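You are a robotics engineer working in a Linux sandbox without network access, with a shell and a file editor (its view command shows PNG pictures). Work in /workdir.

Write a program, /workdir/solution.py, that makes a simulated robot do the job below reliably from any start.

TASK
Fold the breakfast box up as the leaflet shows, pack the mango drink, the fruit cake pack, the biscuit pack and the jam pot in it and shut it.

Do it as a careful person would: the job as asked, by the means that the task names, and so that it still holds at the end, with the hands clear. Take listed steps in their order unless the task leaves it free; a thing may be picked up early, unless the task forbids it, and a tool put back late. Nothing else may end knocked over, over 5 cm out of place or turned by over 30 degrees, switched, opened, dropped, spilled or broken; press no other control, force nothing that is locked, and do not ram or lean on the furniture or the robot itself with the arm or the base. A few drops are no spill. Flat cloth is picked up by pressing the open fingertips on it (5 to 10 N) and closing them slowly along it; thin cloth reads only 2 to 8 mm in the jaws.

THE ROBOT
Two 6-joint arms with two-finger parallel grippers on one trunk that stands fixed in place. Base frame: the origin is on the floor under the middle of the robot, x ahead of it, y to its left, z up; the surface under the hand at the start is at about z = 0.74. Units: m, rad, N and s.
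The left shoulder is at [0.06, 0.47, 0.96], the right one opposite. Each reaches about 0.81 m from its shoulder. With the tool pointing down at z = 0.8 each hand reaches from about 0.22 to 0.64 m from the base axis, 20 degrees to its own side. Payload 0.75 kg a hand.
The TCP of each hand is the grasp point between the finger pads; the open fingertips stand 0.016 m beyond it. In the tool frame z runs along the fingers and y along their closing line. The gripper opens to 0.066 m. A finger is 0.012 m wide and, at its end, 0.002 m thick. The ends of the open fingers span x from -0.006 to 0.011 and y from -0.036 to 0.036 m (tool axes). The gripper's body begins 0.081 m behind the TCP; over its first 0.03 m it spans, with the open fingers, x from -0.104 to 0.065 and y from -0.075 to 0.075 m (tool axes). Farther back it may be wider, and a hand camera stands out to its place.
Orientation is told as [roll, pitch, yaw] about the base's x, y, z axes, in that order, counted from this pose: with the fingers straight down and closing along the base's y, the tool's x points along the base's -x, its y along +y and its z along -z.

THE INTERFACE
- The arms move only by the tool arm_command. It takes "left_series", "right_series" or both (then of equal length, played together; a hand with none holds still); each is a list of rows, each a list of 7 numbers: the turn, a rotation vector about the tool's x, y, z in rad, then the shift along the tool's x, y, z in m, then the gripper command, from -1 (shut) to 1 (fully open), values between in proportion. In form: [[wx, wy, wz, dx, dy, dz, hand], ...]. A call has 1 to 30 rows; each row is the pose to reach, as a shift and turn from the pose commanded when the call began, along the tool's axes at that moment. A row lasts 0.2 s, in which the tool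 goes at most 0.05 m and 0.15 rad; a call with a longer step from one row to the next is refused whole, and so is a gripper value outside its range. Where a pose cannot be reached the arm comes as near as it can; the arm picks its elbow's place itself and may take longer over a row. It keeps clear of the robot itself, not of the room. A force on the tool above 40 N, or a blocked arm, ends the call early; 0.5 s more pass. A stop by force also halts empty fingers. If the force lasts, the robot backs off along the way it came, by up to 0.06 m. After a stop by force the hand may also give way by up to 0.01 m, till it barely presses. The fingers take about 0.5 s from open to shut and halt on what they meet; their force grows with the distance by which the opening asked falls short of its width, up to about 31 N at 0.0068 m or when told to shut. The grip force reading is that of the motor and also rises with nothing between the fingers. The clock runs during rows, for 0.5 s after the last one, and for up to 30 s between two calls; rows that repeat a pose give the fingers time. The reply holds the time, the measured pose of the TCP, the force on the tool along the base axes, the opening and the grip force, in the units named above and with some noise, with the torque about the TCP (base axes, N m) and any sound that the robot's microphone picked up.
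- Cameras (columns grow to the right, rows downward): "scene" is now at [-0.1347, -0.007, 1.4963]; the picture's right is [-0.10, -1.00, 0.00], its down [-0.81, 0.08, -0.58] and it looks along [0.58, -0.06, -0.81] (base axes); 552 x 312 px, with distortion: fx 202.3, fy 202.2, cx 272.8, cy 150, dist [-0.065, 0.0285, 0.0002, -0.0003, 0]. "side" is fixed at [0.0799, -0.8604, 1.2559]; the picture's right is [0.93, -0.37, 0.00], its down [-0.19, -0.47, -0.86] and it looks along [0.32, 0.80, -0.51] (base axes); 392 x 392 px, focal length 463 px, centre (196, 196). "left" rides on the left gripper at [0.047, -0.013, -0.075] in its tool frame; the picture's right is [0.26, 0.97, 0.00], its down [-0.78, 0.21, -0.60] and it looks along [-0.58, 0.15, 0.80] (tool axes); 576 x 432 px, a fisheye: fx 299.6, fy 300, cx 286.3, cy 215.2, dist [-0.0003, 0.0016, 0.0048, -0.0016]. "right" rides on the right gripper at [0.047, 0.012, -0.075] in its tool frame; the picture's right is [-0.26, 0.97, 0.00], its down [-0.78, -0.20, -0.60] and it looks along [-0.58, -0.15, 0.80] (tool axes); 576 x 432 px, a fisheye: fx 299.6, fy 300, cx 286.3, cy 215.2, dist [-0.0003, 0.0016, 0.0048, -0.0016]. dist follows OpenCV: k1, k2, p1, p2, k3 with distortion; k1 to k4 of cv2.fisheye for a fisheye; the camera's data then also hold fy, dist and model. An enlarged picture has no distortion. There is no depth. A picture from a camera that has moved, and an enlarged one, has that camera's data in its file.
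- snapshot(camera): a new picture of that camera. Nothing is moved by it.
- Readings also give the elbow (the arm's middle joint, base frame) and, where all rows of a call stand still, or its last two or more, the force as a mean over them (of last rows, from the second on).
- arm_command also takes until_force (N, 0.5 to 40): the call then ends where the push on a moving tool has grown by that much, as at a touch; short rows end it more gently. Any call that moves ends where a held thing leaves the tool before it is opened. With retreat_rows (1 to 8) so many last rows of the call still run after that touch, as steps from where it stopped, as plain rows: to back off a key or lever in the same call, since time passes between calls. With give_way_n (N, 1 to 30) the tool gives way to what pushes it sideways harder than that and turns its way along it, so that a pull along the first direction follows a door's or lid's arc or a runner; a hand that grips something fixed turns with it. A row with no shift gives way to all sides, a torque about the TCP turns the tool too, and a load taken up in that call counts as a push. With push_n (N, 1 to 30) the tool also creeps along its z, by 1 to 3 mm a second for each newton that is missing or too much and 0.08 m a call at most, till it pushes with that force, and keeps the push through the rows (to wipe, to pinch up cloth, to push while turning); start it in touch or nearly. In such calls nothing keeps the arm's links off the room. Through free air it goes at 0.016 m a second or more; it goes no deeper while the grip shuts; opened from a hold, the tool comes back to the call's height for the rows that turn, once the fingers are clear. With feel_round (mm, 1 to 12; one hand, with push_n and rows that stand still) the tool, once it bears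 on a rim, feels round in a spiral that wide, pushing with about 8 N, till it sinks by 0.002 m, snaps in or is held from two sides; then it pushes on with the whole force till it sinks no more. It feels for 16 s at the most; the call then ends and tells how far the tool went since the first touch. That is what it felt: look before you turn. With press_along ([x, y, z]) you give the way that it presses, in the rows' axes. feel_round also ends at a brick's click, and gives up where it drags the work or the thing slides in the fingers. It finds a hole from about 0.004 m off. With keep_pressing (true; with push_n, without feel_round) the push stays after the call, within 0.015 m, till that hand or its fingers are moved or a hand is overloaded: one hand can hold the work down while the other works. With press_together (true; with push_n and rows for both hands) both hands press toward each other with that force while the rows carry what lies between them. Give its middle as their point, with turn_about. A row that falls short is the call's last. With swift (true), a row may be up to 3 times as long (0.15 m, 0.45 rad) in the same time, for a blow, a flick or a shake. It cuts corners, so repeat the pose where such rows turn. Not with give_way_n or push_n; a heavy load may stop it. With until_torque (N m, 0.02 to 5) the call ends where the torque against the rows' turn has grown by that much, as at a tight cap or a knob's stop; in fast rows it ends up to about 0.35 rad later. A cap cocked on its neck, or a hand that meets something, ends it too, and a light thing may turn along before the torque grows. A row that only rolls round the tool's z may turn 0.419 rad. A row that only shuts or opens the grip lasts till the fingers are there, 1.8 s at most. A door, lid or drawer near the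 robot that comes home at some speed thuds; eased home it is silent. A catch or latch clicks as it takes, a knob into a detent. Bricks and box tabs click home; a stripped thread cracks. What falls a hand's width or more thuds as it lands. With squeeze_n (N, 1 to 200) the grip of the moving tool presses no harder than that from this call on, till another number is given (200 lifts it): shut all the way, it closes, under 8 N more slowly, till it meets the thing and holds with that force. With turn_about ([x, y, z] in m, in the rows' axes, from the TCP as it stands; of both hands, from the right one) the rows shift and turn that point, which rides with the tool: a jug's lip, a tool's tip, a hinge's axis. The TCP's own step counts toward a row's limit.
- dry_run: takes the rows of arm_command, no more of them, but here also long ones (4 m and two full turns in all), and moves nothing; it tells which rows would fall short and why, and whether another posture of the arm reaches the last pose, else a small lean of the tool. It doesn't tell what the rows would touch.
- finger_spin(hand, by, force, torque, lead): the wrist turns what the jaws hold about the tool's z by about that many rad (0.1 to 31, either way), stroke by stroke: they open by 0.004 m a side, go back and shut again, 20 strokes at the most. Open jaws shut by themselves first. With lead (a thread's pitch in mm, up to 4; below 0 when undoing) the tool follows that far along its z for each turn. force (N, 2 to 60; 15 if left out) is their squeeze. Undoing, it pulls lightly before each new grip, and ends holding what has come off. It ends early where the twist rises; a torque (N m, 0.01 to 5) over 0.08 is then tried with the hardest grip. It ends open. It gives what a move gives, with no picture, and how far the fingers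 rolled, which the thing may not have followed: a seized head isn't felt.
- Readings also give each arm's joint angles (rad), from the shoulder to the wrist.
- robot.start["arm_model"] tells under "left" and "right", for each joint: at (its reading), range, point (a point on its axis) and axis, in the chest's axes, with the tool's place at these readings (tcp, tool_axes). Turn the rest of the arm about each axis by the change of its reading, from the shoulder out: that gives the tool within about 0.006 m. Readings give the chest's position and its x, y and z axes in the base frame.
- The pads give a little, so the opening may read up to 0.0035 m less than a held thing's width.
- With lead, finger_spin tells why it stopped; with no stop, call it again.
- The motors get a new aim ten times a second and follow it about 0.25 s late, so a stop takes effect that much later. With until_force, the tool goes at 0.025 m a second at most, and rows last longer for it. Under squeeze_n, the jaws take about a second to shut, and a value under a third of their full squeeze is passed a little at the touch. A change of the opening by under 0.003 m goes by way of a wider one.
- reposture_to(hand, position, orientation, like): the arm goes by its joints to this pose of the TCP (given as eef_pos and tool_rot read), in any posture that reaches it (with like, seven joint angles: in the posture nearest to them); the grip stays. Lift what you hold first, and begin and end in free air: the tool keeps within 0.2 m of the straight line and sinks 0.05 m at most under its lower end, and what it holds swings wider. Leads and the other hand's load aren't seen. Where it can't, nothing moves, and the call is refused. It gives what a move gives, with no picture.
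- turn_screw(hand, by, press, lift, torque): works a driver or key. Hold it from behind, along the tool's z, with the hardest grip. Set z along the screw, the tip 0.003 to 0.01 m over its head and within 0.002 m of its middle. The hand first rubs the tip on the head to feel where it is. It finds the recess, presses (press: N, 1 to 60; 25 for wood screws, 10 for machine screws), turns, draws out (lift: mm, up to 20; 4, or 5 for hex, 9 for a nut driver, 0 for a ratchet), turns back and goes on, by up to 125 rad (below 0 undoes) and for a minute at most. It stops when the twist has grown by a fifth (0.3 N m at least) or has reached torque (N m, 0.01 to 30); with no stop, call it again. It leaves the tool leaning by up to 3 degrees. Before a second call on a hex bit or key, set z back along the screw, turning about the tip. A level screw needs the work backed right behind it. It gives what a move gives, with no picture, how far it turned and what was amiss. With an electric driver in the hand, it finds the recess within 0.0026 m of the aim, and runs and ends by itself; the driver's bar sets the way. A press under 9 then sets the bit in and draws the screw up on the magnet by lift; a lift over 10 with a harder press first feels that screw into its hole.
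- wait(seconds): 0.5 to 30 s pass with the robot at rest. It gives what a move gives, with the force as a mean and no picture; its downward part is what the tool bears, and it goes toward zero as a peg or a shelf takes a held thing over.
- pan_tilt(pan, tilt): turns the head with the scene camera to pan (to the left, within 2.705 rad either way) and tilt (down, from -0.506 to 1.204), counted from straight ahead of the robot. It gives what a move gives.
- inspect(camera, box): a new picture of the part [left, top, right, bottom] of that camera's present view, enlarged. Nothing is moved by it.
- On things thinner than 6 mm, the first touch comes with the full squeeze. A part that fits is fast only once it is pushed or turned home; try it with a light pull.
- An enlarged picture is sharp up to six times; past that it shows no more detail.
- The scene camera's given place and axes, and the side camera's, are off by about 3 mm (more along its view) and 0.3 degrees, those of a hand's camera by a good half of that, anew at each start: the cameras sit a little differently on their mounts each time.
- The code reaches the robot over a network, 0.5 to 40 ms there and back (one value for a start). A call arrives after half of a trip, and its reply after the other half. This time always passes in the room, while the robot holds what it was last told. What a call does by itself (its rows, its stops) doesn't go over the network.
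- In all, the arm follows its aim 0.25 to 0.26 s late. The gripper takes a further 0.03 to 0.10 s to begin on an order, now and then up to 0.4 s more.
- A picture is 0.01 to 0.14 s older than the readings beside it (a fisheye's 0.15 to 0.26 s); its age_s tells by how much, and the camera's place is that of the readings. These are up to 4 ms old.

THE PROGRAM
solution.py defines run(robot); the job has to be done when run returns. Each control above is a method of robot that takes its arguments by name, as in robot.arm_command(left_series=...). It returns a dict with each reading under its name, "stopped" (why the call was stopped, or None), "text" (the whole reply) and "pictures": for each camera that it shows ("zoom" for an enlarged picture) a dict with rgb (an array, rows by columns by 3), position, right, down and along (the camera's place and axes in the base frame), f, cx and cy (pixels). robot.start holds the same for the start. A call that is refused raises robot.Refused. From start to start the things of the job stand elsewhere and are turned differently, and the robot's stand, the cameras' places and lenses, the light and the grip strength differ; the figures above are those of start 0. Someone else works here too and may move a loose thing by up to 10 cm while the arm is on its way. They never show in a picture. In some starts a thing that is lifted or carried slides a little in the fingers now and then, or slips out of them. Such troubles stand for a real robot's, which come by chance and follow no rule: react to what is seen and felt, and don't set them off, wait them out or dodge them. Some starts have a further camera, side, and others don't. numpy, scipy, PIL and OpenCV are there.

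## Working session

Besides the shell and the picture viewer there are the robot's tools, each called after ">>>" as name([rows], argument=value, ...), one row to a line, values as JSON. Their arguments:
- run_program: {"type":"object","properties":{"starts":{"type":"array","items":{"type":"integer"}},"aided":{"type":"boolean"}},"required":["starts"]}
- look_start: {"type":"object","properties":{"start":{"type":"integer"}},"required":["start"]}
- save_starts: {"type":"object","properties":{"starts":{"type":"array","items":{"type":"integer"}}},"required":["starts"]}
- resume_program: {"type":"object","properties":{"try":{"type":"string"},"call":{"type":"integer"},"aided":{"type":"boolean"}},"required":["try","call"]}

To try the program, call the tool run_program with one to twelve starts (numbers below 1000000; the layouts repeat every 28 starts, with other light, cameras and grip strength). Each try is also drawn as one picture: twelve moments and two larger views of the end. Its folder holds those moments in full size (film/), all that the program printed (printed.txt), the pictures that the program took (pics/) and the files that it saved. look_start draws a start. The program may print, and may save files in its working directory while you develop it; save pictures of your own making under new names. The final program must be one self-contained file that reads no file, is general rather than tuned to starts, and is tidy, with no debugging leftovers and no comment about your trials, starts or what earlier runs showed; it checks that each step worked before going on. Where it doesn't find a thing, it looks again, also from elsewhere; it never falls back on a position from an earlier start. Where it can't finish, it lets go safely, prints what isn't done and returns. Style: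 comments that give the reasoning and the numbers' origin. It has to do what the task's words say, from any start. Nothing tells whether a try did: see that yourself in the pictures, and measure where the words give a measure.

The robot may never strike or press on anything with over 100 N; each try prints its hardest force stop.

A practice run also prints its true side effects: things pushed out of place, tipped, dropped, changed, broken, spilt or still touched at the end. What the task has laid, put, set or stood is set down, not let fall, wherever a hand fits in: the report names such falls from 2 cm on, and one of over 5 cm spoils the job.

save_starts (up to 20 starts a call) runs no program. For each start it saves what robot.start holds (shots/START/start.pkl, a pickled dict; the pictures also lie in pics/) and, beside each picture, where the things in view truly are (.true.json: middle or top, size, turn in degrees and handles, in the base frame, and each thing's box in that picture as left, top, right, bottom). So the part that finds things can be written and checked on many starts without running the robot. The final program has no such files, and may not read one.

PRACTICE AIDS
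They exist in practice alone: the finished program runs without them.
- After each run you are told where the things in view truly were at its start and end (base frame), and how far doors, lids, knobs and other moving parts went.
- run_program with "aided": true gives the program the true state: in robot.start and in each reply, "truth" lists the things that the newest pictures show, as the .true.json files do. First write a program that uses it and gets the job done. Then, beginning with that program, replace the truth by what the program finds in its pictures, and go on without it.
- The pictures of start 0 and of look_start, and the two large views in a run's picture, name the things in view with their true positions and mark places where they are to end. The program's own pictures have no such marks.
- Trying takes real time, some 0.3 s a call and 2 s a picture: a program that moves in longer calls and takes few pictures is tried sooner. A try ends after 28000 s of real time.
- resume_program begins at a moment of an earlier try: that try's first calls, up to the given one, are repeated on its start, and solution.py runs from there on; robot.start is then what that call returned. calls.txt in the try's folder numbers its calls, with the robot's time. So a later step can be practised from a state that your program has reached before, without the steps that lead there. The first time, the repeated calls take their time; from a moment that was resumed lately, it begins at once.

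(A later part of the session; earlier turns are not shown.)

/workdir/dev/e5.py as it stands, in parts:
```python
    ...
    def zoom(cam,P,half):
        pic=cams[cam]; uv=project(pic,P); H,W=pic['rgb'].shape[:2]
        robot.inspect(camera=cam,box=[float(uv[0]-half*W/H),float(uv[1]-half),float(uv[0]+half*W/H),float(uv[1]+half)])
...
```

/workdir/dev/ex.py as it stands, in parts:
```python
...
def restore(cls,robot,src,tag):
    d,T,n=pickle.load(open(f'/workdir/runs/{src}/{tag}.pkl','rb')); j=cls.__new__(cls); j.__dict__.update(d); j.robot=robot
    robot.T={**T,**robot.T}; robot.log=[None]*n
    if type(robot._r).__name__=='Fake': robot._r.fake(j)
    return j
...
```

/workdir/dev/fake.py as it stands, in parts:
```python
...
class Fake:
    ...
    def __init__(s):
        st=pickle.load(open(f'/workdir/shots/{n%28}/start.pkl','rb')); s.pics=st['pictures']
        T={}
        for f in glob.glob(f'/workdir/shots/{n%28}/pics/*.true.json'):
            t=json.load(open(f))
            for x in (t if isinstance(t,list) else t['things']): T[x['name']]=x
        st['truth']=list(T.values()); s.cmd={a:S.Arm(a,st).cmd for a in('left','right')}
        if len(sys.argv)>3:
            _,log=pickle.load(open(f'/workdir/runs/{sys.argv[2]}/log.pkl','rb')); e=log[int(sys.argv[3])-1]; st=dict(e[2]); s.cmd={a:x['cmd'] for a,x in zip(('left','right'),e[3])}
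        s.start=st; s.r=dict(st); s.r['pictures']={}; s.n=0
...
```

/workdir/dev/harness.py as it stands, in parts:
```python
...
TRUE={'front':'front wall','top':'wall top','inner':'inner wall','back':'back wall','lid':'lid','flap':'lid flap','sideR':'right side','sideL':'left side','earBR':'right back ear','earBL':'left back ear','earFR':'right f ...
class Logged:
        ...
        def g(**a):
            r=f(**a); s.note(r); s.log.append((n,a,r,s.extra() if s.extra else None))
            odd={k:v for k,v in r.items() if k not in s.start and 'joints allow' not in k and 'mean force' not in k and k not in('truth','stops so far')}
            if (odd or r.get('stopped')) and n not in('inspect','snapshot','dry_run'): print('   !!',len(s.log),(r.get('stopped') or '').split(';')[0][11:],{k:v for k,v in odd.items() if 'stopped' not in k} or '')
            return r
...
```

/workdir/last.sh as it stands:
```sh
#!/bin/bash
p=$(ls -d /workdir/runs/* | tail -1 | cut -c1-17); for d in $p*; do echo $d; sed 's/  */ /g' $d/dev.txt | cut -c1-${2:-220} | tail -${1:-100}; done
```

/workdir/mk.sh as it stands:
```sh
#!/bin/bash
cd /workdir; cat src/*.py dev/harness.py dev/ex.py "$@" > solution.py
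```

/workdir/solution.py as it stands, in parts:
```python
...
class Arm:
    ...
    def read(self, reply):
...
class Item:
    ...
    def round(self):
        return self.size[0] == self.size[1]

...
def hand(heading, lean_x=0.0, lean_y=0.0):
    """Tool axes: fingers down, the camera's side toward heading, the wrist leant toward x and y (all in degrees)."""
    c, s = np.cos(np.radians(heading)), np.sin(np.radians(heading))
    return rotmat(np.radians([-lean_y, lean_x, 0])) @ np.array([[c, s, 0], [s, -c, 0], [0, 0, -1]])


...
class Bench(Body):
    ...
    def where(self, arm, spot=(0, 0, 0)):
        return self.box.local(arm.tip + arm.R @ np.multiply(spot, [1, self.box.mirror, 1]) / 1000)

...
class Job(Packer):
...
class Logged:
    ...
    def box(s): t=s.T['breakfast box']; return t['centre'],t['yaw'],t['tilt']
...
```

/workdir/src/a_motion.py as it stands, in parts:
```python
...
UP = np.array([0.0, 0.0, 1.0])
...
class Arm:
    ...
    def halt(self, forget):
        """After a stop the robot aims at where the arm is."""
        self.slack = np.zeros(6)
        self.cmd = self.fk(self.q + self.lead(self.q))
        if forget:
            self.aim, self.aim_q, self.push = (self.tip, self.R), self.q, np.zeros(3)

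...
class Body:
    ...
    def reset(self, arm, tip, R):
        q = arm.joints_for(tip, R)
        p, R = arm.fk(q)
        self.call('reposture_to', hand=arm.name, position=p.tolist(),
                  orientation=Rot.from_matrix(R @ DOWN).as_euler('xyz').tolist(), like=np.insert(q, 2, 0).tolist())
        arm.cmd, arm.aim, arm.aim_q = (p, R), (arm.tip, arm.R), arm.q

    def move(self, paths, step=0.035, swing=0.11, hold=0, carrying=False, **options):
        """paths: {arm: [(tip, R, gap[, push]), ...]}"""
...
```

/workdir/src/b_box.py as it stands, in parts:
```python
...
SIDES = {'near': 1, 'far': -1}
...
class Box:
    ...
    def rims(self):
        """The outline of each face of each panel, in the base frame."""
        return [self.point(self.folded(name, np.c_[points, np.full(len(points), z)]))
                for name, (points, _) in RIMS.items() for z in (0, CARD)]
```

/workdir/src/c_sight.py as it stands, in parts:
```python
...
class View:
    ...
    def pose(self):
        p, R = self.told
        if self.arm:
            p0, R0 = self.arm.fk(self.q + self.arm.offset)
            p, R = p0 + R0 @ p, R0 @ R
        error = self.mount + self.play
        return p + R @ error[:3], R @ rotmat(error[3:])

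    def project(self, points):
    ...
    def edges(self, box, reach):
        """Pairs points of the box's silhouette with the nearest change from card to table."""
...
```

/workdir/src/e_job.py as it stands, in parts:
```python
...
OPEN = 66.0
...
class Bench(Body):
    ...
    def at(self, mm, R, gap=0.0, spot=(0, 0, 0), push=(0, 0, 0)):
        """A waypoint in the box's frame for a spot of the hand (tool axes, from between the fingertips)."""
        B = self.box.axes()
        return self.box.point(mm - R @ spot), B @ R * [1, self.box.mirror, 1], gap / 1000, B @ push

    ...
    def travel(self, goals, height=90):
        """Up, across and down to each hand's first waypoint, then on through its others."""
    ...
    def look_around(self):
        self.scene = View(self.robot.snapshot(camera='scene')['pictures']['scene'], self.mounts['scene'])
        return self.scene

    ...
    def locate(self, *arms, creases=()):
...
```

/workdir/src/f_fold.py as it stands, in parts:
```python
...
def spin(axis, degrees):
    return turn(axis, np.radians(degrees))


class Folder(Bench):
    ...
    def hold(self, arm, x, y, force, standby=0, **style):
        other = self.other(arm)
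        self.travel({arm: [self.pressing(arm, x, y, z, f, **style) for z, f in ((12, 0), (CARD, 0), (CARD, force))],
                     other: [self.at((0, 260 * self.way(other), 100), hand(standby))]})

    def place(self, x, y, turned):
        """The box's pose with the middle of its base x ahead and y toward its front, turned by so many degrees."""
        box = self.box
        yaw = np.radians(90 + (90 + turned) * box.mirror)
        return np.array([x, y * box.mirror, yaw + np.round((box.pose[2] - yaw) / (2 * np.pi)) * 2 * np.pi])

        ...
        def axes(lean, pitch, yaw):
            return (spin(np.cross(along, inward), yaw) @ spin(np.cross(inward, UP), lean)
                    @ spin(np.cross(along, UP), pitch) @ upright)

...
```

```bash
cd /workdir; for n in 0 5 14 27; do echo "== $n"; sed 's/  */ /g' runs/050_start$n/dev.txt | tail -6 | cut -c1-200; done; for n in 2 3; do echo "== $n"; sed 's/  */ /g' runs/050_start$n/dev.txt | sed -n '/MARK far/,$p' | head -14 | cut -c1-170; done
```

```text
== 0
bent 186 308.7 l [ 1.7 -136.2 17.1] F [10. -7. 4.] 2.1 front=15.1 top=90.6 inner=5.8 sideR=77.5 sideL=90.4 earBR=89.3 earBL=89.2 earFR=87.1 earFL=84.3 err[ 2.6 4.1 -0.1]
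back 187 311.8 l [ -0. -99.5 52.5] F [ 6. -8. 4.] 17.1 front=67.5 top=34.6 inner=-2.5 sideR=77.5 sideL=90.3 earBR=89.3 earBL=89.2 earFR=87.0 earFL=88.5 err[ 2.6 4.1 -0.1]
MARK bent 188 314.2 front=36.4 top=39.1 sideR=77.5 sideL=90.3 earBR=89.3 earBL=89.2 earFR=87.0 earFL=86.4 err[ 2.6 4.1 -0.1]
backed 191 319.4 l [ -2.9 -87.2 58.3] F [ 10. -16. 16.] 41.7 front=91.3 top=23.2 inner=-9.2 sideR=77.4 sideL=89.9 earBR=89.3 earBL=89.2 earFR=94.9 earFL=108.8 err[1.3 1.6 0.2]
 !! 192 row 4 (left hand): the force on the tool passed its limit at 42 N (the readings are from after the stop) 
experiment:1385 work:1301 fold_walls:1278 roll_front:899 move:195 Error Failed('stopped in row 4 (left hand): the force on the tool passed its limit at 42 N (the readings are from after the stop)')
== 5
bent 179 310.3 l [ 3.1 -137.1 16.1] F [ 5. -3. 5.] 2.4 front=15.5 top=91.6 inner=4.5 sideR=77.4 sideL=90.8 earBR=89.0 earBL=89.3 earFR=85.5 earFL=84.3 err[5.9 8.7 0.8]
back 180 313.4 l [ -1.4 -101.1 50.1] F [ 4. -6. 3.] 16.7 front=66.5 top=35.3 inner=-2.8 sideR=77.4 sideL=90.7 earBR=89.0 earBL=89.3 earFR=85.4 earFL=88.6 err[5.5 8.7 0.9]
MARK bent 181 315.4 front=36.8 top=42.7 sideR=77.4 sideL=90.8 earBR=89.0 earBL=89.3 earFR=85.4 earFL=87.1 err[5.5 8.7 0.9]
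backed 184 320.6 l [ -3.8 -86.6 58.3] F [ 10. -12. 17.] 42.2 front=90.6 top=25.1 inner=-9.9 sideR=77.0 sideL=90.7 earBR=89.0 earBL=89.3 earFR=94.3 earFL=90.8 err[3.8 7.9 1. ]
 !! 185 row 5 (left hand): the force on the tool passed its limit at 41 N (the readings are from after the stop) 
experiment:1385 work:1301 fold_walls:1278 roll_front:899 move:195 Error Failed('stopped in row 5 (left hand): the force on the tool passed its limit at 41 N (the readings are from after the stop)')
== 14
bent 176 300.4 l [ 1.6 -135.5 20.4] F [ 6. -5. 7.] 2.3 front=18.6 top=85.2 inner=6.6 sideR=77.7 sideL=90.2 earBR=90.5 earBL=88.9 earFR=86.6 earFL=84.7 err[ 3.2 4.3 -0.6]
back 177 303.4 l [ 0.2 -100.8 50. ] F [ 4. -6. 0.] 18.8 front=64.6 top=34.5 inner=-1.3 sideR=77.7 sideL=90.1 earBR=90.5 earBL=88.9 earFR=86.6 earFL=88.2 err[ 3.2 4.3 -0.6]
MARK bent 178 304.8 front=37.1 top=40.9 sideR=77.7 sideL=90.2 earBR=90.5 earBL=88.9 earFR=86.6 earFL=86.3 err[ 3.2 4.3 -0.6]
backed 181 310.1 l [ -2.6 -84.2 59.9] F [ 10. -13. 17.] 42.2 front=90.8 top=24.9 inner=-10.6 sideR=77.5 sideL=90.1 earBR=90.4 earBL=88.9 earFR=94.5 earFL=97.1 err[0.2 4. 0.2]
 !! 182 row 4 (left hand): the force on the tool passed its limit at 47 N (the readings are from after the stop) 
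experiment:1385 work:1301 fold_walls:1278 roll_front:899 move:195 Error Failed('stopped in row 4 (left hand): the force on the tool passed its limit at 47 N (the readings are from after the stop)')
== 27
bent 177 298.9 r [ 1.4 -135.3 18.2] F [ 7. -5. 5.] 2.5 front=16.5 top=86.8 inner=6.9 sideR=89.7 sideL=75.7 earBR=88.2 earBL=90.8 earFR=83.0 earFL=84.8 err[ 1.4 -3.4 0.9]
back 178 302.1 r [ -0.1 -101.2 50.3] F [ 5. -9. 3.] 16.9 front=65.0 top=36.3 inner=-1.9 sideR=89.6 sideL=75.7 earBR=88.2 earBL=90.8 earFR=88.0 earFL=84.8 err[ 1.4 -3.4 0.9]
MARK bent 179 303.8 front=36.7 top=40.7 sideR=89.6 sideL=75.7 earBR=88.2 earBL=90.8 earFR=85.6 earFL=84.8 err[ 1.4 -3.4 0.9]
backed 182 309.0 r [ -2.7 -86.9 58.6] F [ 10. -16. 15.] 42.2 front=91.2 top=24.5 inner=-9.8 sideR=89.3 sideL=75.3 earBR=88.2 earBL=90.8 earFR=107.7 earFL=95.6 err[0.2 0.3 0.5]
 !! 183 row 4 (right hand): the force on the tool passed its limit at 44 N (the readings are from after the stop) 
experiment:1385 work:1301 fold_walls:1278 roll_front:899 move:195 Error Failed('stopped in row 4 (right hand): the force on the tool passed its limit at 44 N (the readings are from after the stop)')
== 2
MARK far 98 154.9 sideR=75.7 earBR=90.2 earFR=81.5 err[13.6 -4. -3.1]
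 missing [84. 12. 13.]
 missing [58. 7. 5.]
 missing [18. 2. 2.]
 missing [-0. -1. 0.]
hooked 123 197.3 r [152.7 -61.6 2.1] F [10. 4. -4.] 66.1 sideR=75.3 earBR=89.9 earFR=81.5 err[ 9.8 -2.1 0.1]
arc 124 199.1 r [128.3 -62.4 26.7] F [-0. 0. -4.] 66.1 sideR=75.2 sideL=1.0 earBR=89.9 earFR=81.5 err[ 9.4 -2.1 -0. ]
up 125 201.2 r [103.5 -62.4 32. ] F [-4. 8. -3.] 66.1 sideR=75.2 sideL=1.0 earBR=89.9 earFR=81.5 err[ 9.4 -2.1 -0. ]
over 130 209.5 r [ 72.1 -61.2 30.4] F [ 4. -5. 1.] 66.1 sideR=75.2 sideL=1.0 earBR=89.9 earFR=81.5 err[ 9.2 -4.2 0.2]
near front ear 137 224.5 r [ 82.9 -55.9 37.7] F [ 3. -2. 2.] 0.0 sideR=75.2 sideL=1.0 earBR=89.9 earFR=81.5 err[ 8.9 -4.1 0.2]
near back ear 146 246.6 l [87.9 55.9 38.9] F [3. 4. 1.] 0.0 sideR=75.1 sideL=1.0 earBR=89.8 earFR=81.4 err[ 9.6 -4.2 0.4]
straight 148 251.5 l [100.1 72.2 44.6] F [4. 5. 1.] 0.0 sideR=75.1 sideL=1.0 earBR=89.8? earFR=81.4 err[ 9.6 -4.2 0.4]
MARK near 149 252.8 sideR=75.1 sideL=1.0 earBR=89.8 earFR=81.4 err[ 9.6 -4.2 0.4]
braced 155 268.5 l [-78.6 39.9 12.7] F [-10. -9. 13.] 42.0 sideR=90.3 earBR=89.7 earFR=81.4 err[ 17.6 -14.7 -0.2]
== 3
MARK far 118 173.7 sideL=76.2 earBL=90.6 earFL=82.6 err[11.6 3.6 2.7]
 missing [ 79. -17. -12.]
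 missing [56. -9. -5.]
 missing [16. -1. -3.]
 missing [ 2. 1. -1.]
hooked 143 216.2 l [132.2 -61.6 12.1] F [-3. 8. -4.] 65.5 sideL=75.8 earBL=90.3 earFL=82.6 err[7.3 5.9 0.5]
hooked 150 226.9 l [131. -61.6 11.4] F [-4. 8. -4.] 65.5 sideR=1.3 sideL=75.8 earBL=90.3 earFL=82.6 err[7.1 5.8 0.7]
hooked 157 237.5 l [129.7 -61. 13.1] F [-4. 8. -3.] 65.5 sideR=1.2 sideL=75.8 earBL=90.3 earFL=82.5 err[6.1 6.5 0.7]
hooked 164 248.0 l [129.2 -61.7 12.3] F [-4. 8. -3.] 65.5 sideL=75.8 earBL=90.3 earFL=82.5 err[6.1 6.3 0.8]
experiment:1385 work:1301 fold_walls:1268 fold_side:793 lift_edge:771 Error Failed('no finger gets under the edge of the near side')
```

```bash
cd /workdir && sed 's/  */ /g' runs/039_start7/dev.txt | cut -c1-150 | head -22; for n in 0 2 3 5 14 27; do echo "== $n"; sed 's/  */ /g; s/ear[A-Z]*=[-0-9.?]* //g' runs/050_start$n/dev.txt | grep -E "^(calib|MARK cal|MARK room|hooked|arc)" | cut -c1-130; done
```

```text
braced 120 229.4 r [-80.1 40.8 13.8] F [-11. -8. 13.] 41.8 sideR=77.9 sideL=90.0 earFR=86.7? earFL=82.4 err[12.8 12.3 0. ]
hooked 128 239.0 l [ -1.1 -195.3 4.5] F [-7. -3. -3.] 66.0 front=2.7 top=1.2 sideR=77.9 sideL=89.8 earFR=86.5 earFL=82.3 err[5.1 3.6 0.4]
arc 129 242.5 l [ -1.2 -179.3 51.9] F [-2. -2. -3.] 66.0 front=20.3 top=11.6 inner=10.4 sideR=77.9 sideL=89.8 earFR=86.5 earFL=82.4 err[5.1 3.8 0.4]
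up 130 245.5 l [ -0.5 -119.2 85.4] F [ 6. -7. 2.] 66.0 front=64.7 top=7.6 inner=6.5 sideR=77.9 sideL=89.4 earFR=86.5 earFL=87.9 err[5.5 4.2 0.1]
clamped 134 250.5 l [ 0.4 -106.3 51.6] F [-7. 3. 1.] 2.4 front=69.4 top=4.7 inner=1.4 sideR=77.8 sideL=89.7 earFR=86.9 earFL=88.3 err[5.5 4.4 0.1]
bent 136 256.5 l [ 1. -136.2 17.3] F [ 6. -4. 4.] 2.4 front=14.6 top=89.4 inner=6.7 sideR=77.8 sideL=89.7 earFR=86.8 earFL=83.7 err[ 6.1 4.4 -0.1]
back 137 259.6 l [ -0.7 -101.3 50.9] F [ 6. -7. 3.] 20.1 front=63.6 top=40.6 inner=-1.3 sideR=77.8 sideL=89.6 earFR=86.8 earFL=87.9 err[6.3 4.4 0.1]
MARK bent 138 261.9 front=35.9 top=42.4 sideR=77.8 sideL=89.6 earFR=86.8 earFL=85.5 err[6.3 4.4 0.1]
backed 141 267.9 l [ -0.4 -90.6 44.7] F [ 7. -11. 4.] 42.5 front=90.5 top=51.8 inner=1.8 sideR=77.9 sideL=89.7 earFR=101.3 earFL=90.7 err[5.2 1.6 0.1]
(95, 6) 142 269.6 l [ -0.4 -69.6 39.7] F [ 5. -11. 7.] 50.0 front=90.6 top=83.4 inner=7.8 sideR=88.6 sideL=89.6 earFR=109.1 earFL=92.3 err[5.2 1.6 0.1
(72, 0) 143 271.2 l [ 0.2 -69.9 52. ] F [-7. -1. -5.] 50.7 front=90.5 top=67.3 inner=4.5 sideR=83.9 sideL=89.6 earFR=101.2 earFL=92.0 err[ 5.6 2.2 -0.
117 144 273.6 l [ 5.1 -47.8 36.5] F [-3. -1. 6.] 45.6 front=90.6 top=96.7 inner=18.2 sideR=91.0 sideL=90.4 earFR=92.7 earFL=92.7 err[ 5.4 3.4 -0.5]
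134 145 275.8 l [ 5.2 -52.7 24.8] F [ 5. -7. 6.] 36.7 front=90.5 top=98.5 inner=35.7 sideR=91.0 sideL=90.4 earFR=91.7 earFL=91.4 err[ 5.6 4. -0.8]
rolled 146 278.1 l [ 0.9 -62.5 15.5] F [ 11. -18. 0.] 25.8 front=90.5 top=97.2 inner=59.8 sideR=90.9 sideL=90.4 earFR=91.3 earFL=91.0 err[ 2.6 6.4 -0.
pinched 147 280.1 l [ 0.8 -80.1 20.1] F [-2. 4. -3.] 15.0 front=90.5 top=71.5 inner=99.5 sideR=88.2 sideL=90.2 earFR=91.3 earFL=90.8 err[ 2.4 6. -0.4]
pinched 148 282.1 l [ 0.6 -83.2 19.7] F [-5. 8. -2.] 8.5 front=89.9 top=70.7 inner=109.4 sideR=88.3 sideL=90.2 earFR=89.6 earFL=89.6 err[ 2.6 5.6 -0.4
MARK roll 150 283.5 front=89.8 top=69.6 inner=108.8 sideR=88.3 sideL=90.2 earFR=89.6 earFL=89.6 err[ 2.6 5.6 -0.3]
== 0
calibrated 1436 0.16
MARK cal 21 20.2 err[1.6 0.8 0.1]
MARK room 52 65.1 err[1.6 0.8 0.2]
hooked 86 112.4 l [-140.2 -66.4 3.5] F [-1. -6. 1.] 66.0 sideL=5.1 err[ 6.6 0.8 -1.7]
arc 87 114.1 l [-135.3 -68.3 17.7] F [-16. 4. -6.] 66.0 sideL=21.4 err[ 8. 0.9 -2.4]
hooked 138 212.1 l [144.6 -62.2 3.8] F [ 5. 7. -5.] 66.0 sideR=4.3 sideL=75.1 err[-1.4 2.4 0.5]
arc 139 213.8 l [140.1 -62.8 20.6] F [ 9. -3. -7.] 66.0 sideR=24.1 sideL=75.1 err[-2. 2.4 0.6]
hooked 178 291.8 l [ -0.8 -195.8 5.9] F [-8. -3. -4.] 66.0 front=2.5 top=1.6 inner=1.2 sideR=77.6 sideL=90.5 err[1.4 2.9 0.3]
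arc 179 295.1 l [ -0.3 -181.2 51. ] F [ 1. -5. -3.] 66.0 front=19.3 top=11.3 inner=10.1 sideR=77.6 sideL=90.4 err[1.4 3.5 0.3]
== 2
calibrated 1412 0.17
MARK cal 21 20.8 err[ 9.2 -4.6 0.2]
MARK room 52 64.4 err[ 9.3 -4.5 0.2]
hooked 71 97.2 r [-139.6 -66.3 2.9] F [-2. -5. 2.] 66.1 sideR=4.2 err[14.4 -6.5 1.5]
arc 72 98.9 r [-133. -69.3 17.2] F [-15. 3. -6.] 66.1 sideR=20.7 err[16.8 -6.3 2.5]
hooked 123 197.3 r [152.7 -61.6 2.1] F [10. 4. -4.] 66.1 sideR=75.3 err[ 9.8 -2.1 0.1]
arc 124 199.1 r [128.3 -62.4 26.7] F [-0. 0. -4.] 66.1 sideR=75.2 sideL=1.0 err[ 9.4 -2.1 -0. ]
hooked 163 278.2 r [ 0.2 -194.9 5.4] F [-8. -2. -5.] 66.1 front=2.6 top=1.7 inner=1.3 sideR=90.3 err[ 8.6 -6.4 -0.2]
arc 164 281.5 r [ -0. -179.3 49.6] F [ 1. -6. -3.] 66.1 front=17.5 top=13.1 inner=11.8 sideR=89.9 err[ 8.6 -6.6 -0.2]
== 3
calibrated 1418 0.19
MARK cal 21 20.8 err[8.6 2.7 0. ]
MARK room 52 63.3 err[8.5 2.7 0. ]
hooked 91 116.0 l [-142. -67.6 4.1] F [-3. -6. 1.] 66.1 sideL=5.9 err[12. 0.8 -1.3]
arc 92 117.8 l [-136. -69.2 20.1] F [-16. 2. -5.] 66.1 sideL=24.8 err[13.2 0.6 -1.9]
hooked 143 216.2 l [132.2 -61.6 12.1] F [-3. 8. -4.] 65.5 sideL=75.8 err[7.3 5.9 0.5]
hooked 150 226.9 l [131. -61.6 11.4] F [-4. 8. -4.] 65.5 sideR=1.3 sideL=75.8 err[7.1 5.8 0.7]
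hooked 157 237.5 l [129.7 -61. 13.1] F [-4. 8. -3.] 65.5 sideR=1.2 sideL=75.8 err[6.1 6.5 0.7]
hooked 164 248.0 l [129.2 -61.7 12.3] F [-4. 8. -3.] 65.5 sideL=75.8 err[6.1 6.3 0.8]
== 5
calibrated 1548 0.16
MARK cal 21 20.9 err[1.8 6. 0.9]
MARK room 55 73.9 err[1.9 6.2 0.7]
hooked 79 111.9 l [-142.2 -68.3 3.2] F [-2. -5. 1.] 66.0 sideL=4.2 err[ 7.5 5.1 -0.4]
arc 80 113.7 l [-136.1 -71.9 15.6] F [-16. 4. -7.] 66.0 sideL=18.5 err[10.2 4.7 -1.7]
hooked 131 212.3 l [144.7 -63.3 3.4] F [ 4. 7. -4.] 66.0 sideR=4.9 sideL=75.8 err[1.8 7.6 1.5]
arc 132 214.0 l [140.5 -64.4 18.2] F [10. -4. -6.] 66.0 sideR=21.5 sideL=75.8 err[0.6 7.8 1.8]
hooked 171 293.0 l [ -1.4 -196. 4.5] F [-9. -2. -5.] 66.0 front=2.0 top=1.1 sideR=77.8 sideL=90.9 err[4.1 8.1 1.2]
arc 172 296.4 l [ -1.2 -181.4 50. ] F [ 2. -7. -3.] 66.0 front=17.4 top=12.5 inner=11.3 sideR=77.8 sideL=90.6 err[4.5 8.3 1. ]
== 14
calibrated 1640 0.15
MARK cal 21 21.1 err[1.3 1.4 0.1]
MARK room 52 61.6 err[ 1.2 1.2 -0.1]
hooked 76 100.1 l [-141.1 -67.4 4.5] F [-2. -7. 4.] 65.9 sideL=4.4 err[ 5.7 0.9 -1.4]
arc 77 101.9 l [-134.8 -71.8 15.4] F [-16. 2. -8.] 65.9 sideL=16.9 err[ 8.7 1. -3. ]
hooked 128 201.5 l [144.9 -63.2 2.5] F [ 5. 6. -6.] 65.9 sideR=6.6 sideL=76.0 err[0.7 1.8 0.3]
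arc 129 203.2 l [139.4 -63.3 21. ] F [ 7. -1. -6.] 65.9 sideR=28.6 sideL=76.0 err[0.7 1.8 0.3]
hooked 168 283.1 l [ -0.8 -195.6 5.7] F [-6. -2. -4.] 65.9 front=2.7 sideR=77.8 sideL=90.5 err[1.6 3.1 0.3]
arc 169 286.4 l [ -0.4 -180.1 51.1] F [ 1. -6. -3.] 65.9 front=19.0 top=11.5 inner=10.4 sideR=77.8 sideL=90.4 err[2. 3.5 0.1]
== 27
calibrated 1486 0.16
MARK cal 21 20.6 err[-0.8 -0.9 0.5]
MARK room 52 62.3 err[-0.7 -0.7 0.5]
hooked 77 101.2 r [-140.5 -67.9 3.1] F [-2. -6. 2.] 65.9 sideR=4.8 err[ 6.1 -0.4 2.3]
arc 78 103.0 r [-135.1 -70.1 16.8] F [-18. 4. -7.] 65.9 sideR=21.0 err[ 7.2 -0.1 2.9]
hooked 129 201.7 r [144.8 -62.4 6. ] F [ 4. 7. -4.] 65.9 sideR=74.2 sideL=7.7 err[-1.2 -2.7 0.2]
arc 130 203.5 r [141. -62.4 20.2] F [10. -2. -6.] 65.9 sideR=74.2 sideL=24.2 err[-1.4 -2.9 0.1]
hooked 169 281.8 r [ 0.4 -194.3 6. ] F [-6. -2. -4.] 65.9 front=2.7 top=1.6 inner=1.2 sideR=90.2 sideL=76.3 err[-0.4 -2.4 0.2]
arc 170 285.1 r [ 0.4 -180.4 50. ] F [ 1. -5. -4.] 65.9 front=19.0 top=11.1 inner=9.9 sideR=89.9 sideL=76.3 err[-0.4 -2.8 0.2]
```

```bash
cd /workdir && diff <(sed -n '/def fold_front/,/def on_wall/p' runs/039_start7/solution.py) <(sed -n '/def fold_front/,/def on_wall/p' src/f_fold.py) | head -40
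```

```text
38c38
<         self.travel({arm: [backing(-195, 30)]}, height=100)
---
>         self.travel({arm: [backing(-160, 42)]}, height=100)
57,97c57
<         self.move({arm: [self.at((0, -88, 14), hand(0))]}, hold=5)
<         self.say(arm, 'pinched')
<         self.move({arm: [self.at((0, -88, z), hand(0), 30) for z in (22, 22, 90)]})
< 
< # ---- development harness ----
< import pickle, traceback, os
< np.set_printoptions(precision=4, suppress=True, linewidth=220)
< TRUE={'front':'front wall','top':'wall top','inner':'inner wall','back':'back wall','lid':'lid','flap':'lid flap','sideR':'right side','sideL':'left side','earBR':'right back ear','earBL':'left back ear','earFR':'right front ear','earFL':'left front ear','wingR':'right lid wing','wingL':'left lid wing'}
< class Logged:
<     def __init__(s,robot):
<         s._r=robot; s.first=s.start=robot.start; s.Refused=robot.Refused; s.log=[]; s.T={}; s.seen=set(); s.note(robot.start); s.keys=None; s.only=None; s.extra=None
<     def note(s,r):
<         if r.get('truth'):
<             s.seen={t['name'] for t in r['truth']}
<             for t in r['truth']: s.T[t['name']]=t
<     def ang(s,*names): return ' '.join(f"{n}={s.T['breakfast box '+TRUE[n]]['now']}"+('' if 'breakfast box '+TRUE[n] in s.seen else '?') for n in (names or s.only or TRUE) if 'breakfast box '+TRUE[n] in s.T and (names or abs(s.T['breakfast box '+TRUE[n]]['now'])>0.9))
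<     def box(s): t=s.T['breakfast box']; return t['centre'],t['yaw'],t['tilt']
<     def __getattr__(s,n):
<         if n.startswith('__'): raise AttributeError(n)
<         f=getattr(s._r,n)
<         def g(**a):
<             r=f(**a); s.note(r); s.log.append((n,a,r,s.extra() if s.extra else None))
<             odd={k:v for k,v in r.items() if k not in s.start and 'joints allow' not in k and 'mean force' not in k and k not in('truth','stops so far')}
<             if (odd or r.get('stopped')) and n not in('inspect','snapshot','dry_run'): print('   !!',len(s.log),(r.get('stopped') or '').split(';')[0][11:],{k:v for k,v in odd.items() if 'stopped' not in k} or '')
<             return r
<         return g
< def run(robot):
<     global LG
<     import sys
<     import types
<     m=sys.modules['sol']=types.ModuleType('sol')
<     for k,v in list(globals().items()):
<         if isinstance(v,(type,types.FunctionType)) and getattr(v,'__module__','')==Arm.__init__.__module__: v.__module__='sol'; setattr(m,k,v)
<     keep=sys.stdout; sys.stdout=open('dev.txt','w',buffering=1)
<     LG=Logged(robot)
```

```bash
cd /workdir && ls runs/050_start0/pics | tail -4; ls runs/050_start0/film; python3 - <<'EOF'
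import glob,cv2,numpy as np
ims=[]
for r in ('050_start0','039_start7'):
    f=sorted(glob.glob(f'/workdir/runs/{r}/pics/*zoom.png')); print([x.split('/')[-1] for x in f[-4:]])
f=sorted(glob.glob('/workdir/runs/050_start0/pics/*zoom.png'))[-1]
L=[cv2.imread(f)]+[cv2.imread(x) for x in sorted(glob.glob('/workdir/runs/050_start0/film/*'))[-2:]]
cv2.imwrite('/workdir/pics/g.png',np.hstack([cv2.resize(i,(int(i.shape[1]*360/i.shape[0]),360)) for i in L]))
EOF
```

```text
204_left.json
204_left.png
222_zoom.json
222_zoom.png
00_0s.png
01_17s.png
02_40s.png
03_58s.png
04_73s.png
05_84s.png
06_108s.png
07_139s.png
08_178s.png
09_205s.png
10_261s.png
11_321s.png
['196_zoom.png', '201_zoom.png', '203_zoom.png', '222_zoom.png']
['151_zoom.png', '153_zoom.png', '173_zoom.png', '184_zoom.png']
```

View /workdir/pics/g.png

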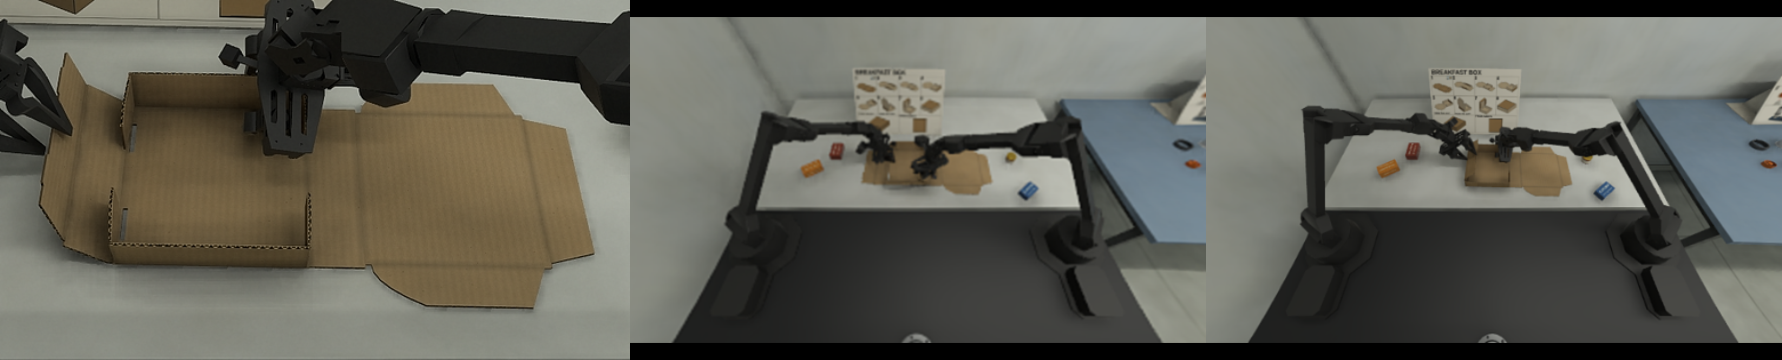

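```bash
cd /workdir && sed -i 's/backing(-160, 42)/backing(-192, 39)/' src/f_fold.py && cat > dev/rd.py <<'EOF'
"""helpers to read a run: j=state(run,tag); log=calls(run)"""
import sys,pickle,numpy as np,importlib.util
np.set_printoptions(precision=1,suppress=True,linewidth=200)
def mod(run):
    sp=importlib.util.spec_from_file_location('sol',f'/workdir/runs/{run}/solution.py' if run else '/workdir/solution.py'); m=importlib.util.module_from_spec(sp); sys.modules['sol']=m; sp.loader.exec_module(m); np.set_printoptions(precision=1); return m
def state(S,run,tag):
    d,T,n=pickle.load(open(f'/workdir/runs/{run}/{tag}.pkl','rb')); j=S.Job.__new__(S.Job); j.__dict__.update(d); return j
def calls(run): return pickle.load(open(f'/workdir/runs/{run}/log.pkl','rb'))[1]
def trace(S,run,tag,a,b,arm='fore',spot=(0,0,0)):
    j=state(S,run,tag); L=calls(run); A=getattr(j,arm)
    for k in range(a,b+1):
        n,args,r,_=L[k-1]
        if 'left_eef_pos' not in r: continue
        A.read(r); print('  ',k,j.where(A,spot),'F',np.round(A.force@j.box.axes()),round(A.opening*1000,1))
    return j
EOF
python3 - <<'EOF'
import sys; sys.path.insert(0,'/workdir/dev')
from rd import *
S=mod('050_start0')
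up=S.hand(-90); corner=up.T@(5*-S.Y-33*-S.X)
for n,k in((0,138),(14,128),(27,129),(2,123),(3,143)):
    print(n); j=trace(S,f'050_start{n}',k,k-3,k,spot=corner); print('   off',j.fore.offset*1000,j.mounts[j.fore.name]*1000,'scene',j.mounts['scene']*1000,'holder',j.where(j.rear,S.HEEL))
EOF
```

```text
0
   135 [154.7 -63.2   0.5] F [-2.  1.  8.] 65.7
   136 [145.6 -62.4   0.2] F [ 15. -12.   6.] 66.0
   137 [144.1 -62.6   6.1] F [ 13. -10.  -0.] 66.0
   138 [144.6 -62.2   3.8] F [ 5.  7. -5.] 66.0
   off [ 2.8  5.  -5.  -6.9 -2.2 -3.2] [-0.7  0.6  2.4  0.4  0.3  0.4] scene [-2.   2.6  9.9 -1.  -3.   1.3] holder [-15.8  40.4   1. ]
14
   125 [155.7 -63.2  -2.2] F [-0.  2.  2.] 65.5
   126 [147.  -64.8  -2.5] F [13. -8.  2.] 65.9
   127 [144.6 -65.5   4.4] F [ 12. -14.   1.] 65.9
   128 [144.9 -63.2   2.5] F [ 5.  6. -6.] 65.9
   off [-23.4  -3.4   1.1  57.1   4.2  13.8] [ 0.4 -0.2 -0.6 -3.  -0.3 -0.4] scene [ 0.6  0.7 11.3  2.2  0.4 -0.2] holder [-13.5  40.4   0.5]
27
   126 [155.  -63.   -0.2] F [ 1. -2.  6.] 65.4
   127 [146.3 -63.6  -0.3] F [14. -9.  5.] 65.9
   128 [144.7 -63.3   4.9] F [ 14. -12.   1.] 65.9
   129 [144.8 -62.4   6. ] F [ 4.  7. -4.] 65.9
   off [ 27.4  -0.3   7.7 -49.8 -39.4 -37.8] [-0.2 -0.4 -0.1 -1.6 -1.2 -1. ] scene [  0.3  -0.1   2.6   3.7   0.7 -15.4] holder [-14.6  42.7   0.9]
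2
   120 [154.6 -62.7  -1.2] F [ 2. -3.  3.] 66.1
   121 [151.4 -63.4  -1.5] F [ 19. -13.   4.] 66.1
   122 [149.9 -62.5   1.4] F [ 15. -11.  -3.] 66.1
   123 [152.7 -61.6   2.1] F [10.  4. -4.] 66.1
   off [-18.    0.    2.9  31.5 -36.6  34.5] [-0.6 -1.2  1.2 -2.6 -0.9 -0.4] scene [ 0.3 -3.2  6.7  9.6  1.8 -0.1] holder [-12.9  35.1   2.1]
3
   140 [151.7 -63.5  -1.5] F [0. 2. 3.] 65.5
   141 [146.7 -63.5  -1.6] F [ 15. -10.   6.] 66.1
   142 [134.6 -61.6  10.8] F [ 4. -8.  2.] 65.5
   143 [132.2 -61.6  12.1] F [-3.  8. -4.] 65.5
   off [ -1.7   3.3  -5.2  -3.6 -24.8  -9.4] [ 1.4 -0.   0.1 -1.4 -1.5 -1.3] scene [-1.  -0.4 13.4  2.8  0.6 -4.6] holder [-14.5  43.9   2.4]
```

```bash
cd /workdir && cat >> dev/rd.py <<'EOF'
def view(S,j,L,k):
    """the picture of call k as a View"""
    n,args,r,_=L[k-1]; (cam,pic),=r['pictures'].items(); arm=getattr(j,cam,None) if cam in('left','right') else None
    if arm: arm.read(next(e[2] for e in L[k-1::-1] if 'left_eef_pos' in e[2]))
    return S.View(pic,j.mounts[cam if arm else 'scene'],arm)
def draw(S,j,v,h=400):
    import cv2
    im=np.ascontiguousarray(np.asarray(v.picture['rgb'])[...,::-1])
    for rim in j.box.rims()[1::2]: cv2.polylines(im,[np.round(np.clip(v.project(rim),-3000,3000)*16).astype(np.int32)],True,(0,0,255),1,cv2.LINE_AA,4)
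    for p in v.edges(j.box,8)[1]: cv2.circle(im,tuple(np.round(p).astype(int)),2,(0,200,0),-1)
    return cv2.resize(im,(int(im.shape[1]*h/im.shape[0]),h))
def save(ims):
    import cv2; cv2.imwrite('/workdir/pics/g.png',np.hstack(ims))
EOF
python3 - <<'EOF'
import sys; sys.path.insert(0,'/workdir/dev')
from rd import *
S=mod('050_start0'); ims=[]
for n,k in((2,123),(3,143)):
    r=f'050_start{n}'; j=state(S,r,k); L=calls(r); print([e[0] for e in L[k-7:k]])
    ims.append(draw(S,j,view(S,j,L,k-4),432))
save(ims)
EOF
```

```text
['arm_command', 'inspect', 'snapshot', 'arm_command', 'arm_command', 'arm_command', 'arm_command']
['arm_command', 'inspect', 'snapshot', 'arm_command', 'arm_command', 'arm_command', 'arm_command']
```

View /workdir/pics/g.png

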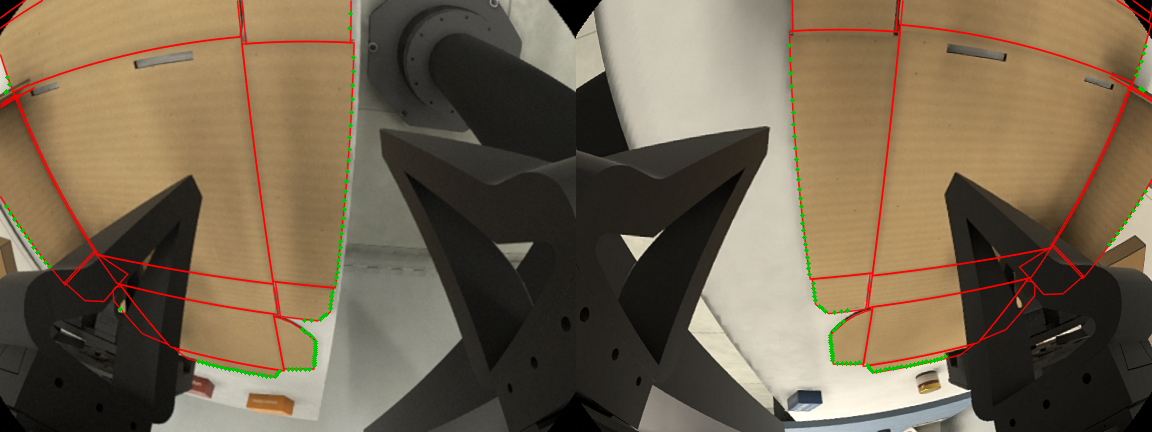

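```bash
cd /workdir && cat > dev/e14.py <<'EOF'
def trial(j,side,y,push,lift,swing=.06,lean0=11,down=0):
    s=SIDES[side]; arm=j.fore; edge=np.array([146.5*s,y,0.]); inward=-s*X; upright=hand(-90*s); along=-s*Y
    key='side'+'LR'[(s>0)==(j.box.mirror>0)]
    corner=upright.T@(5*along-33*inward)
    def axes(lean,pitch,yaw): return spin(np.cross(along,inward),yaw)@spin(np.cross(inward,UP),lean)@spin(np.cross(along,UP),pitch)@upright
    def walk(depth,z,lean=lean0,pitch=-3,yaw=12,force=push,down=0):
        return j.at(edge+depth*inward+z*UP,axes(lean,pitch,yaw),OPEN,corner,inward*force-UP*down)
    out=[]
    def note():
        p=j.where(arm,corner)-edge; out.append(f"{p@inward:.1f},{p[2]:.1f}:{LG.T.get('breakfast box '+TRUE[key],{}).get('now')}"); return p
    j.travel({arm:[walk(-7.5,50,force=0)]*2},height=30); j.locate(arm)
    j.move({arm:[walk(-7.5,z,force=0) for z in (8,3)]+[walk(-7.5,0,force=0,down=3)]})
    j.move({arm:[walk(1,0,force=1,down=4),walk(1,0,down=3),walk(1,0,down=2)]},step=.005); f=note()[2]
    j.move({arm:[walk(1,f+lift*.55,pitch=8,down=down),walk(1,f+lift,pitch=20,down=down)]},swing=swing); note()
    j.move({arm:[walk(1,f+lift,13,20,-4),walk(1,f+lift,22,20,-8)]},swing=swing); note()
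    j.move({arm:[walk(2,9,22,20,-8)]},hold=3); note()
    j.move({arm:[walk(-8,4,22,20,-8,0)]},step=.01)
    print(push,lift,swing,lean0,'|',*out)
def experiment(robot):
    j=restore(Job,robot,'050_start3','far'); j.box.pose[:]=j.place(.445,.04,0)
    for a in j.arms: a.read(robot.start); a.halt(True); a.gap=0.; j.reset(a,a.tip+UP*.01,a.R)
    j.look_around(); j.locate(); j.hold(j.rear,-15,38,26,-60)
    for a in ((11,7),(11,5),(11,4),(11,3),(8,5),(14,4),(11,5,.11),(11,5,.06,6),(11,5,.06,16),(11,6),(11,7)): trial(j,'near',-62,*a)
EOF
./mk.sh dev/e14.py; sed -n 130,138p runs/050_start3/calls.txt | cut -c1-100
```

```text
130 194.8 s arm_command
131 196.3 s arm_command
132 197.3 s arm_command
133 197.3 s snapshot
134 197.4 s inspect
135 202.1 s arm_command
136 206.2 s arm_command
137 209.0 s arm_command
138 209.0 s inspect
```

>>> resume_program(try="050_start3", call=133, aided=true)

```text
start 3: the program ran to its end; ended at 347 s after 105 calls; force stops 0; side effects: hk box is still touched; picture: runs/051_start3/film.png
truly, at the start (base frame, m): breakfast box middle [0.427, -0.035, 0.741], turned 146.0 degrees; mango drink middle [0.316, 0.313, 0.756], turned 167.0 degrees; breakfast box inside top [0.426, -0.037, 0.743], turned 146.0 degrees; fruit cake pack middle [0.431, 0.338, 0.756], turned -141.0 degrees; biscuit pack middle [0.243, -0.44, 0.753], turned -114.0 degrees; jam pot middle [0.476, -0.41, 0.757], turned 16.0 degrees; breakfast box right side middle [0.326, 0.033, 0.741], turned to 0.0 degrees (shut 90.0, open 0.0); breakfast box back wall middle [0.362, -0.133, 0.741], turned to -0.0 degrees (shut 90.0, open 0.0); breakfast box right front ear middle [0.391, 0.13, 0.741], turned to -0.0 degrees (shut 90.0, open 0.0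); breakfast box lid middle [0.299, -0.226, 0.741], turned to 0.0 degrees (shut 90.0, open 0.0); breakfast box left back ear middle [0.463, -0.2, 0.741], turned to 0.0 degrees (shut 90.0, open 0.0); breakfast box left lid wing middle [0.39, -0.291, 0.741], turned to 0.0 degrees (shut 90.0, open 0.0); breakfast box front wall middle [0.492, 0.062, 0.741], turned to -0.0 degrees (shut 90.0, open 0.0); breakfast box right back ear middle [0.261, -0.064, 0.741], turned to 0.0 degrees (shut 90.0, open 0.0); breakfast box wall top middle [0.509, 0.086, 0.741], turned to -0.0 degrees (shut 90.0, open 0.0); breakfast box right lid wing middle [0.204, -0.166, 0.741], turned to 0.0 degrees (shut 90.0, open 0.0)
truly, at the end (base frame, m): breakfast box middle [0.441, 0.037, 0.741], turned 179.0 degrees; mango drink middle [0.393, 0.457, 0.756], turned 179.0 degrees; breakfast box inside top [0.441, 0.035, 0.743], turned 179.0 degrees; fruit cake pack middle [0.516, 0.367, 0.756], turned -180.0 degrees; biscuit pack middle [0.243, -0.44, 0.753], turned -114.0 degrees; jam pot middle [0.476, -0.41, 0.757], turned 16.0 degrees; breakfast box right side middle [0.319, 0.039, 0.742], turned to 1.3 degrees (shut 90.0, open 0.0); breakfast box right front ear middle [0.321, 0.157, 0.742], turned to 0.0 degrees (shut 90.0, open 0.0); breakfast box back wall middle [0.438, -0.08, 0.741], turned to 0.2 degrees (shut 90.0, open 0.0); breakfast box left back ear middle [0.514, -0.053, 0.773], turned to 90.2 degrees (shut 90.0, open 0.0); breakfast box left side middle [0.544, 0.035, 0.766], turned to 75.7 degrees (shut 90.0, open 0.0); breakfast box front wall middle [0.443, 0.154, 0.742], turned to 0.1 degrees (shut 90.0, open 0.0); breakfast box right back ear middle [0.316, -0.077,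 0.742], turned to 0.2 degrees (shut 90.0, open 0.0); breakfast box left front ear middle [0.517, 0.127, 0.773], turned to 82.5 degrees (shut 90.0, open 0.0); breakfast box wall top middle [0.444, 0.183, 0.742], turned to -0.1 degrees (shut 90.0, open 0.0); breakfast box inner wall middle [0.444, 0.211, 0.742], turned to 0.1 degrees (shut 90.0, open 0.0)
truly, parts that move: breakfast box right side turns from 90 (shut) to 0 (open) degrees: 0 at the start, 0 to 9.3 on the way, 1.3 at the end; breakfast box back wall turns from 90 (shut) to 0 (open) degrees: -0 at the start, -0.1 to 0.2 on the way, 0.2 at the end; breakfast box right front ear turns from 90 (shut) to 0 (open) degrees: -0 at the start, -0 to 0.1 on the way, 0 at the end; breakfast box lid turns from 90 (shut) to 0 (open) degrees: 0 at the start, -0.2 to 0.1 on the way, -0.2 at the end; breakfast box left back ear turns from 90 (shut) to 0 (open) degrees: 0 at the start, -0.1 to 155.9 on the way, 90.2 at the end; breakfast box left lid wing turns from 90 (shut) to 0 (open) degrees: 0 at the start, 0 to 0.3 on the way, 0.3 at the end; breakfast box front wall turns from 90 (shut) to 0 (open) degrees: -0 at the start, -0.1 to 0.2 on the way, 0.1 at the end; breakfast box right back ear turns from 90 (shut) to 0 (open) degrees: 0 at the start, 0 to 0.2 on the way, 0.2 at the end
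```

```bash
cd /workdir && ./last.sh
```

```text
/workdir/runs/051_start3
11 7 0.06 11 | -0.2,-1.7:0.1 0.9,2.5:6.1 -0.0,1.8:5.0 0.3,4.5:8.3
11 5 0.06 11 | -0.1,-1.5:1.0 0.4,1.3:5.6 -0.1,2.7:7.0 0.2,4.3:9.0
11 4 0.06 11 | 0.1,-1.6:1.1 0.8,1.3:5.6 -0.2,1.3:5.8 0.3,4.4:9.3
11 3 0.06 11 | 0.0,-1.4:1.1 0.7,1.3:5.6 -0.1,1.5:5.8 0.2,3.8:8.5
8 5 0.06 11 | -0.0,-1.4:1.2 0.7,1.6:6.0 -0.4,1.5:5.8 -0.2,4.6:9.3
14 4 0.06 11 | 0.4,-1.8:0.7 1.3,1.3:5.3 0.7,1.3:5.6 1.1,4.7:9.3
11 5 0.11 11 | -0.0,-1.4:1.0 0.4,1.1:5.5 0.0,1.6:5.7 0.2,3.6:8.4
11 5 0.06 6 | -0.1,-1.8:1.3 0.5,0.9:5.8 -0.1,1.5:6.1 0.1,3.8:8.9
11 5 0.06 16 | 0.2,-1.4:1.0 0.8,1.6:5.6 -0.0,2.6:6.9 0.5,4.5:9.0
11 6 0.06 11 | -0.1,-1.6:1.1 0.5,1.3:5.6 -0.3,1.4:5.8 -0.2,3.7:8.4
11 7 0.06 11 | -0.1,-1.6:1.2 0.6,2.5:7.0 -0.0,1.5:6.0 0.4,4.2:8.9
```

```bash
cd /workdir && grep -H '!!' runs/050_start*/dev.txt | cut -c1-130; python3 - <<'EOF'
import sys; sys.path.insert(0,'/workdir/dev')
from rd import *
S=mod('050_start0')
up=S.hand(-90); corner=up.T@(5*-S.Y-33*-S.X)
for n,k in((0,138),(14,128),(27,129),(2,123),(3,150),(5,131)):
    r=f'050_start{n}'; trace(S,r,k,k-6,k-6,spot=corner)
    st=pickle.load(open(f'/workdir/runs/{r}/log.pkl','rb'))[0]
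    print(n,[round(1000*(S.Arm(a,st).q[[1,2,4]].sum()-np.pi),1) for a in('left','right')],st['left_tool_rot'],st['right_tool_rot'])
EOF
```

```text
runs/050_start0/dev.txt:   !! 192 row 4 (left hand): the force on the tool passed its limit at 42 N (the readings are from after t
runs/050_start14/dev.txt:   !! 182 row 4 (left hand): the force on the tool passed its limit at 47 N (the readings are from after 
runs/050_start2/dev.txt:   !! 177 row 5 (right hand): the force on the tool passed its limit at 41 N (the readings are from after 
runs/050_start27/dev.txt:   !! 183 row 4 (right hand): the force on the tool passed its limit at 44 N (the readings are from after
runs/050_start5/dev.txt:   !! 185 row 5 (left hand): the force on the tool passed its limit at 41 N (the readings are from after t
   132 [153.1 -61.7  49.7] F [ 1. -1.  1.] 66.0
0 [np.float64(13.4), np.float64(13.0)] [0.01, 0.009, -0.002] [-0.011, 0.007, 0.002]
   122 [155.8 -62.8  47.9] F [ 1. -3.  2.] 65.5
14 [np.float64(14.2), np.float64(11.2)] [0.011, 0.009, 0.0] [-0.01, 0.005, 0.002]
   123 [154.6 -64.2  50. ] F [ 2. -4.  2.] 65.5
27 [np.float64(12.9), np.float64(12.0)] [0.012, 0.005, 0.0] [-0.009, 0.008, 0.002]
   117 [155.9 -65.5  47.9] F [-0. -1.  2.] 66.1
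2 [np.float64(11.7), np.float64(10.1)] [0.011, 0.005, -0.002] [-0.009, 0.005, 0.0]
   144 [154.5 -62.6  49.7] F [-0.  1.  2.] 65.5
3 [np.float64(13.8), np.float64(14.0)] [0.012, 0.007, -0.002] [-0.011, 0.009, 0.002]
   125 [154.1 -65.7  47.1] F [ 3. -5.  2.] 66.0
5 [np.float64(9.2), np.float64(16.6)] [0.002, 0.009, 0.0] [-0.014, 0.009, 0.002]
```

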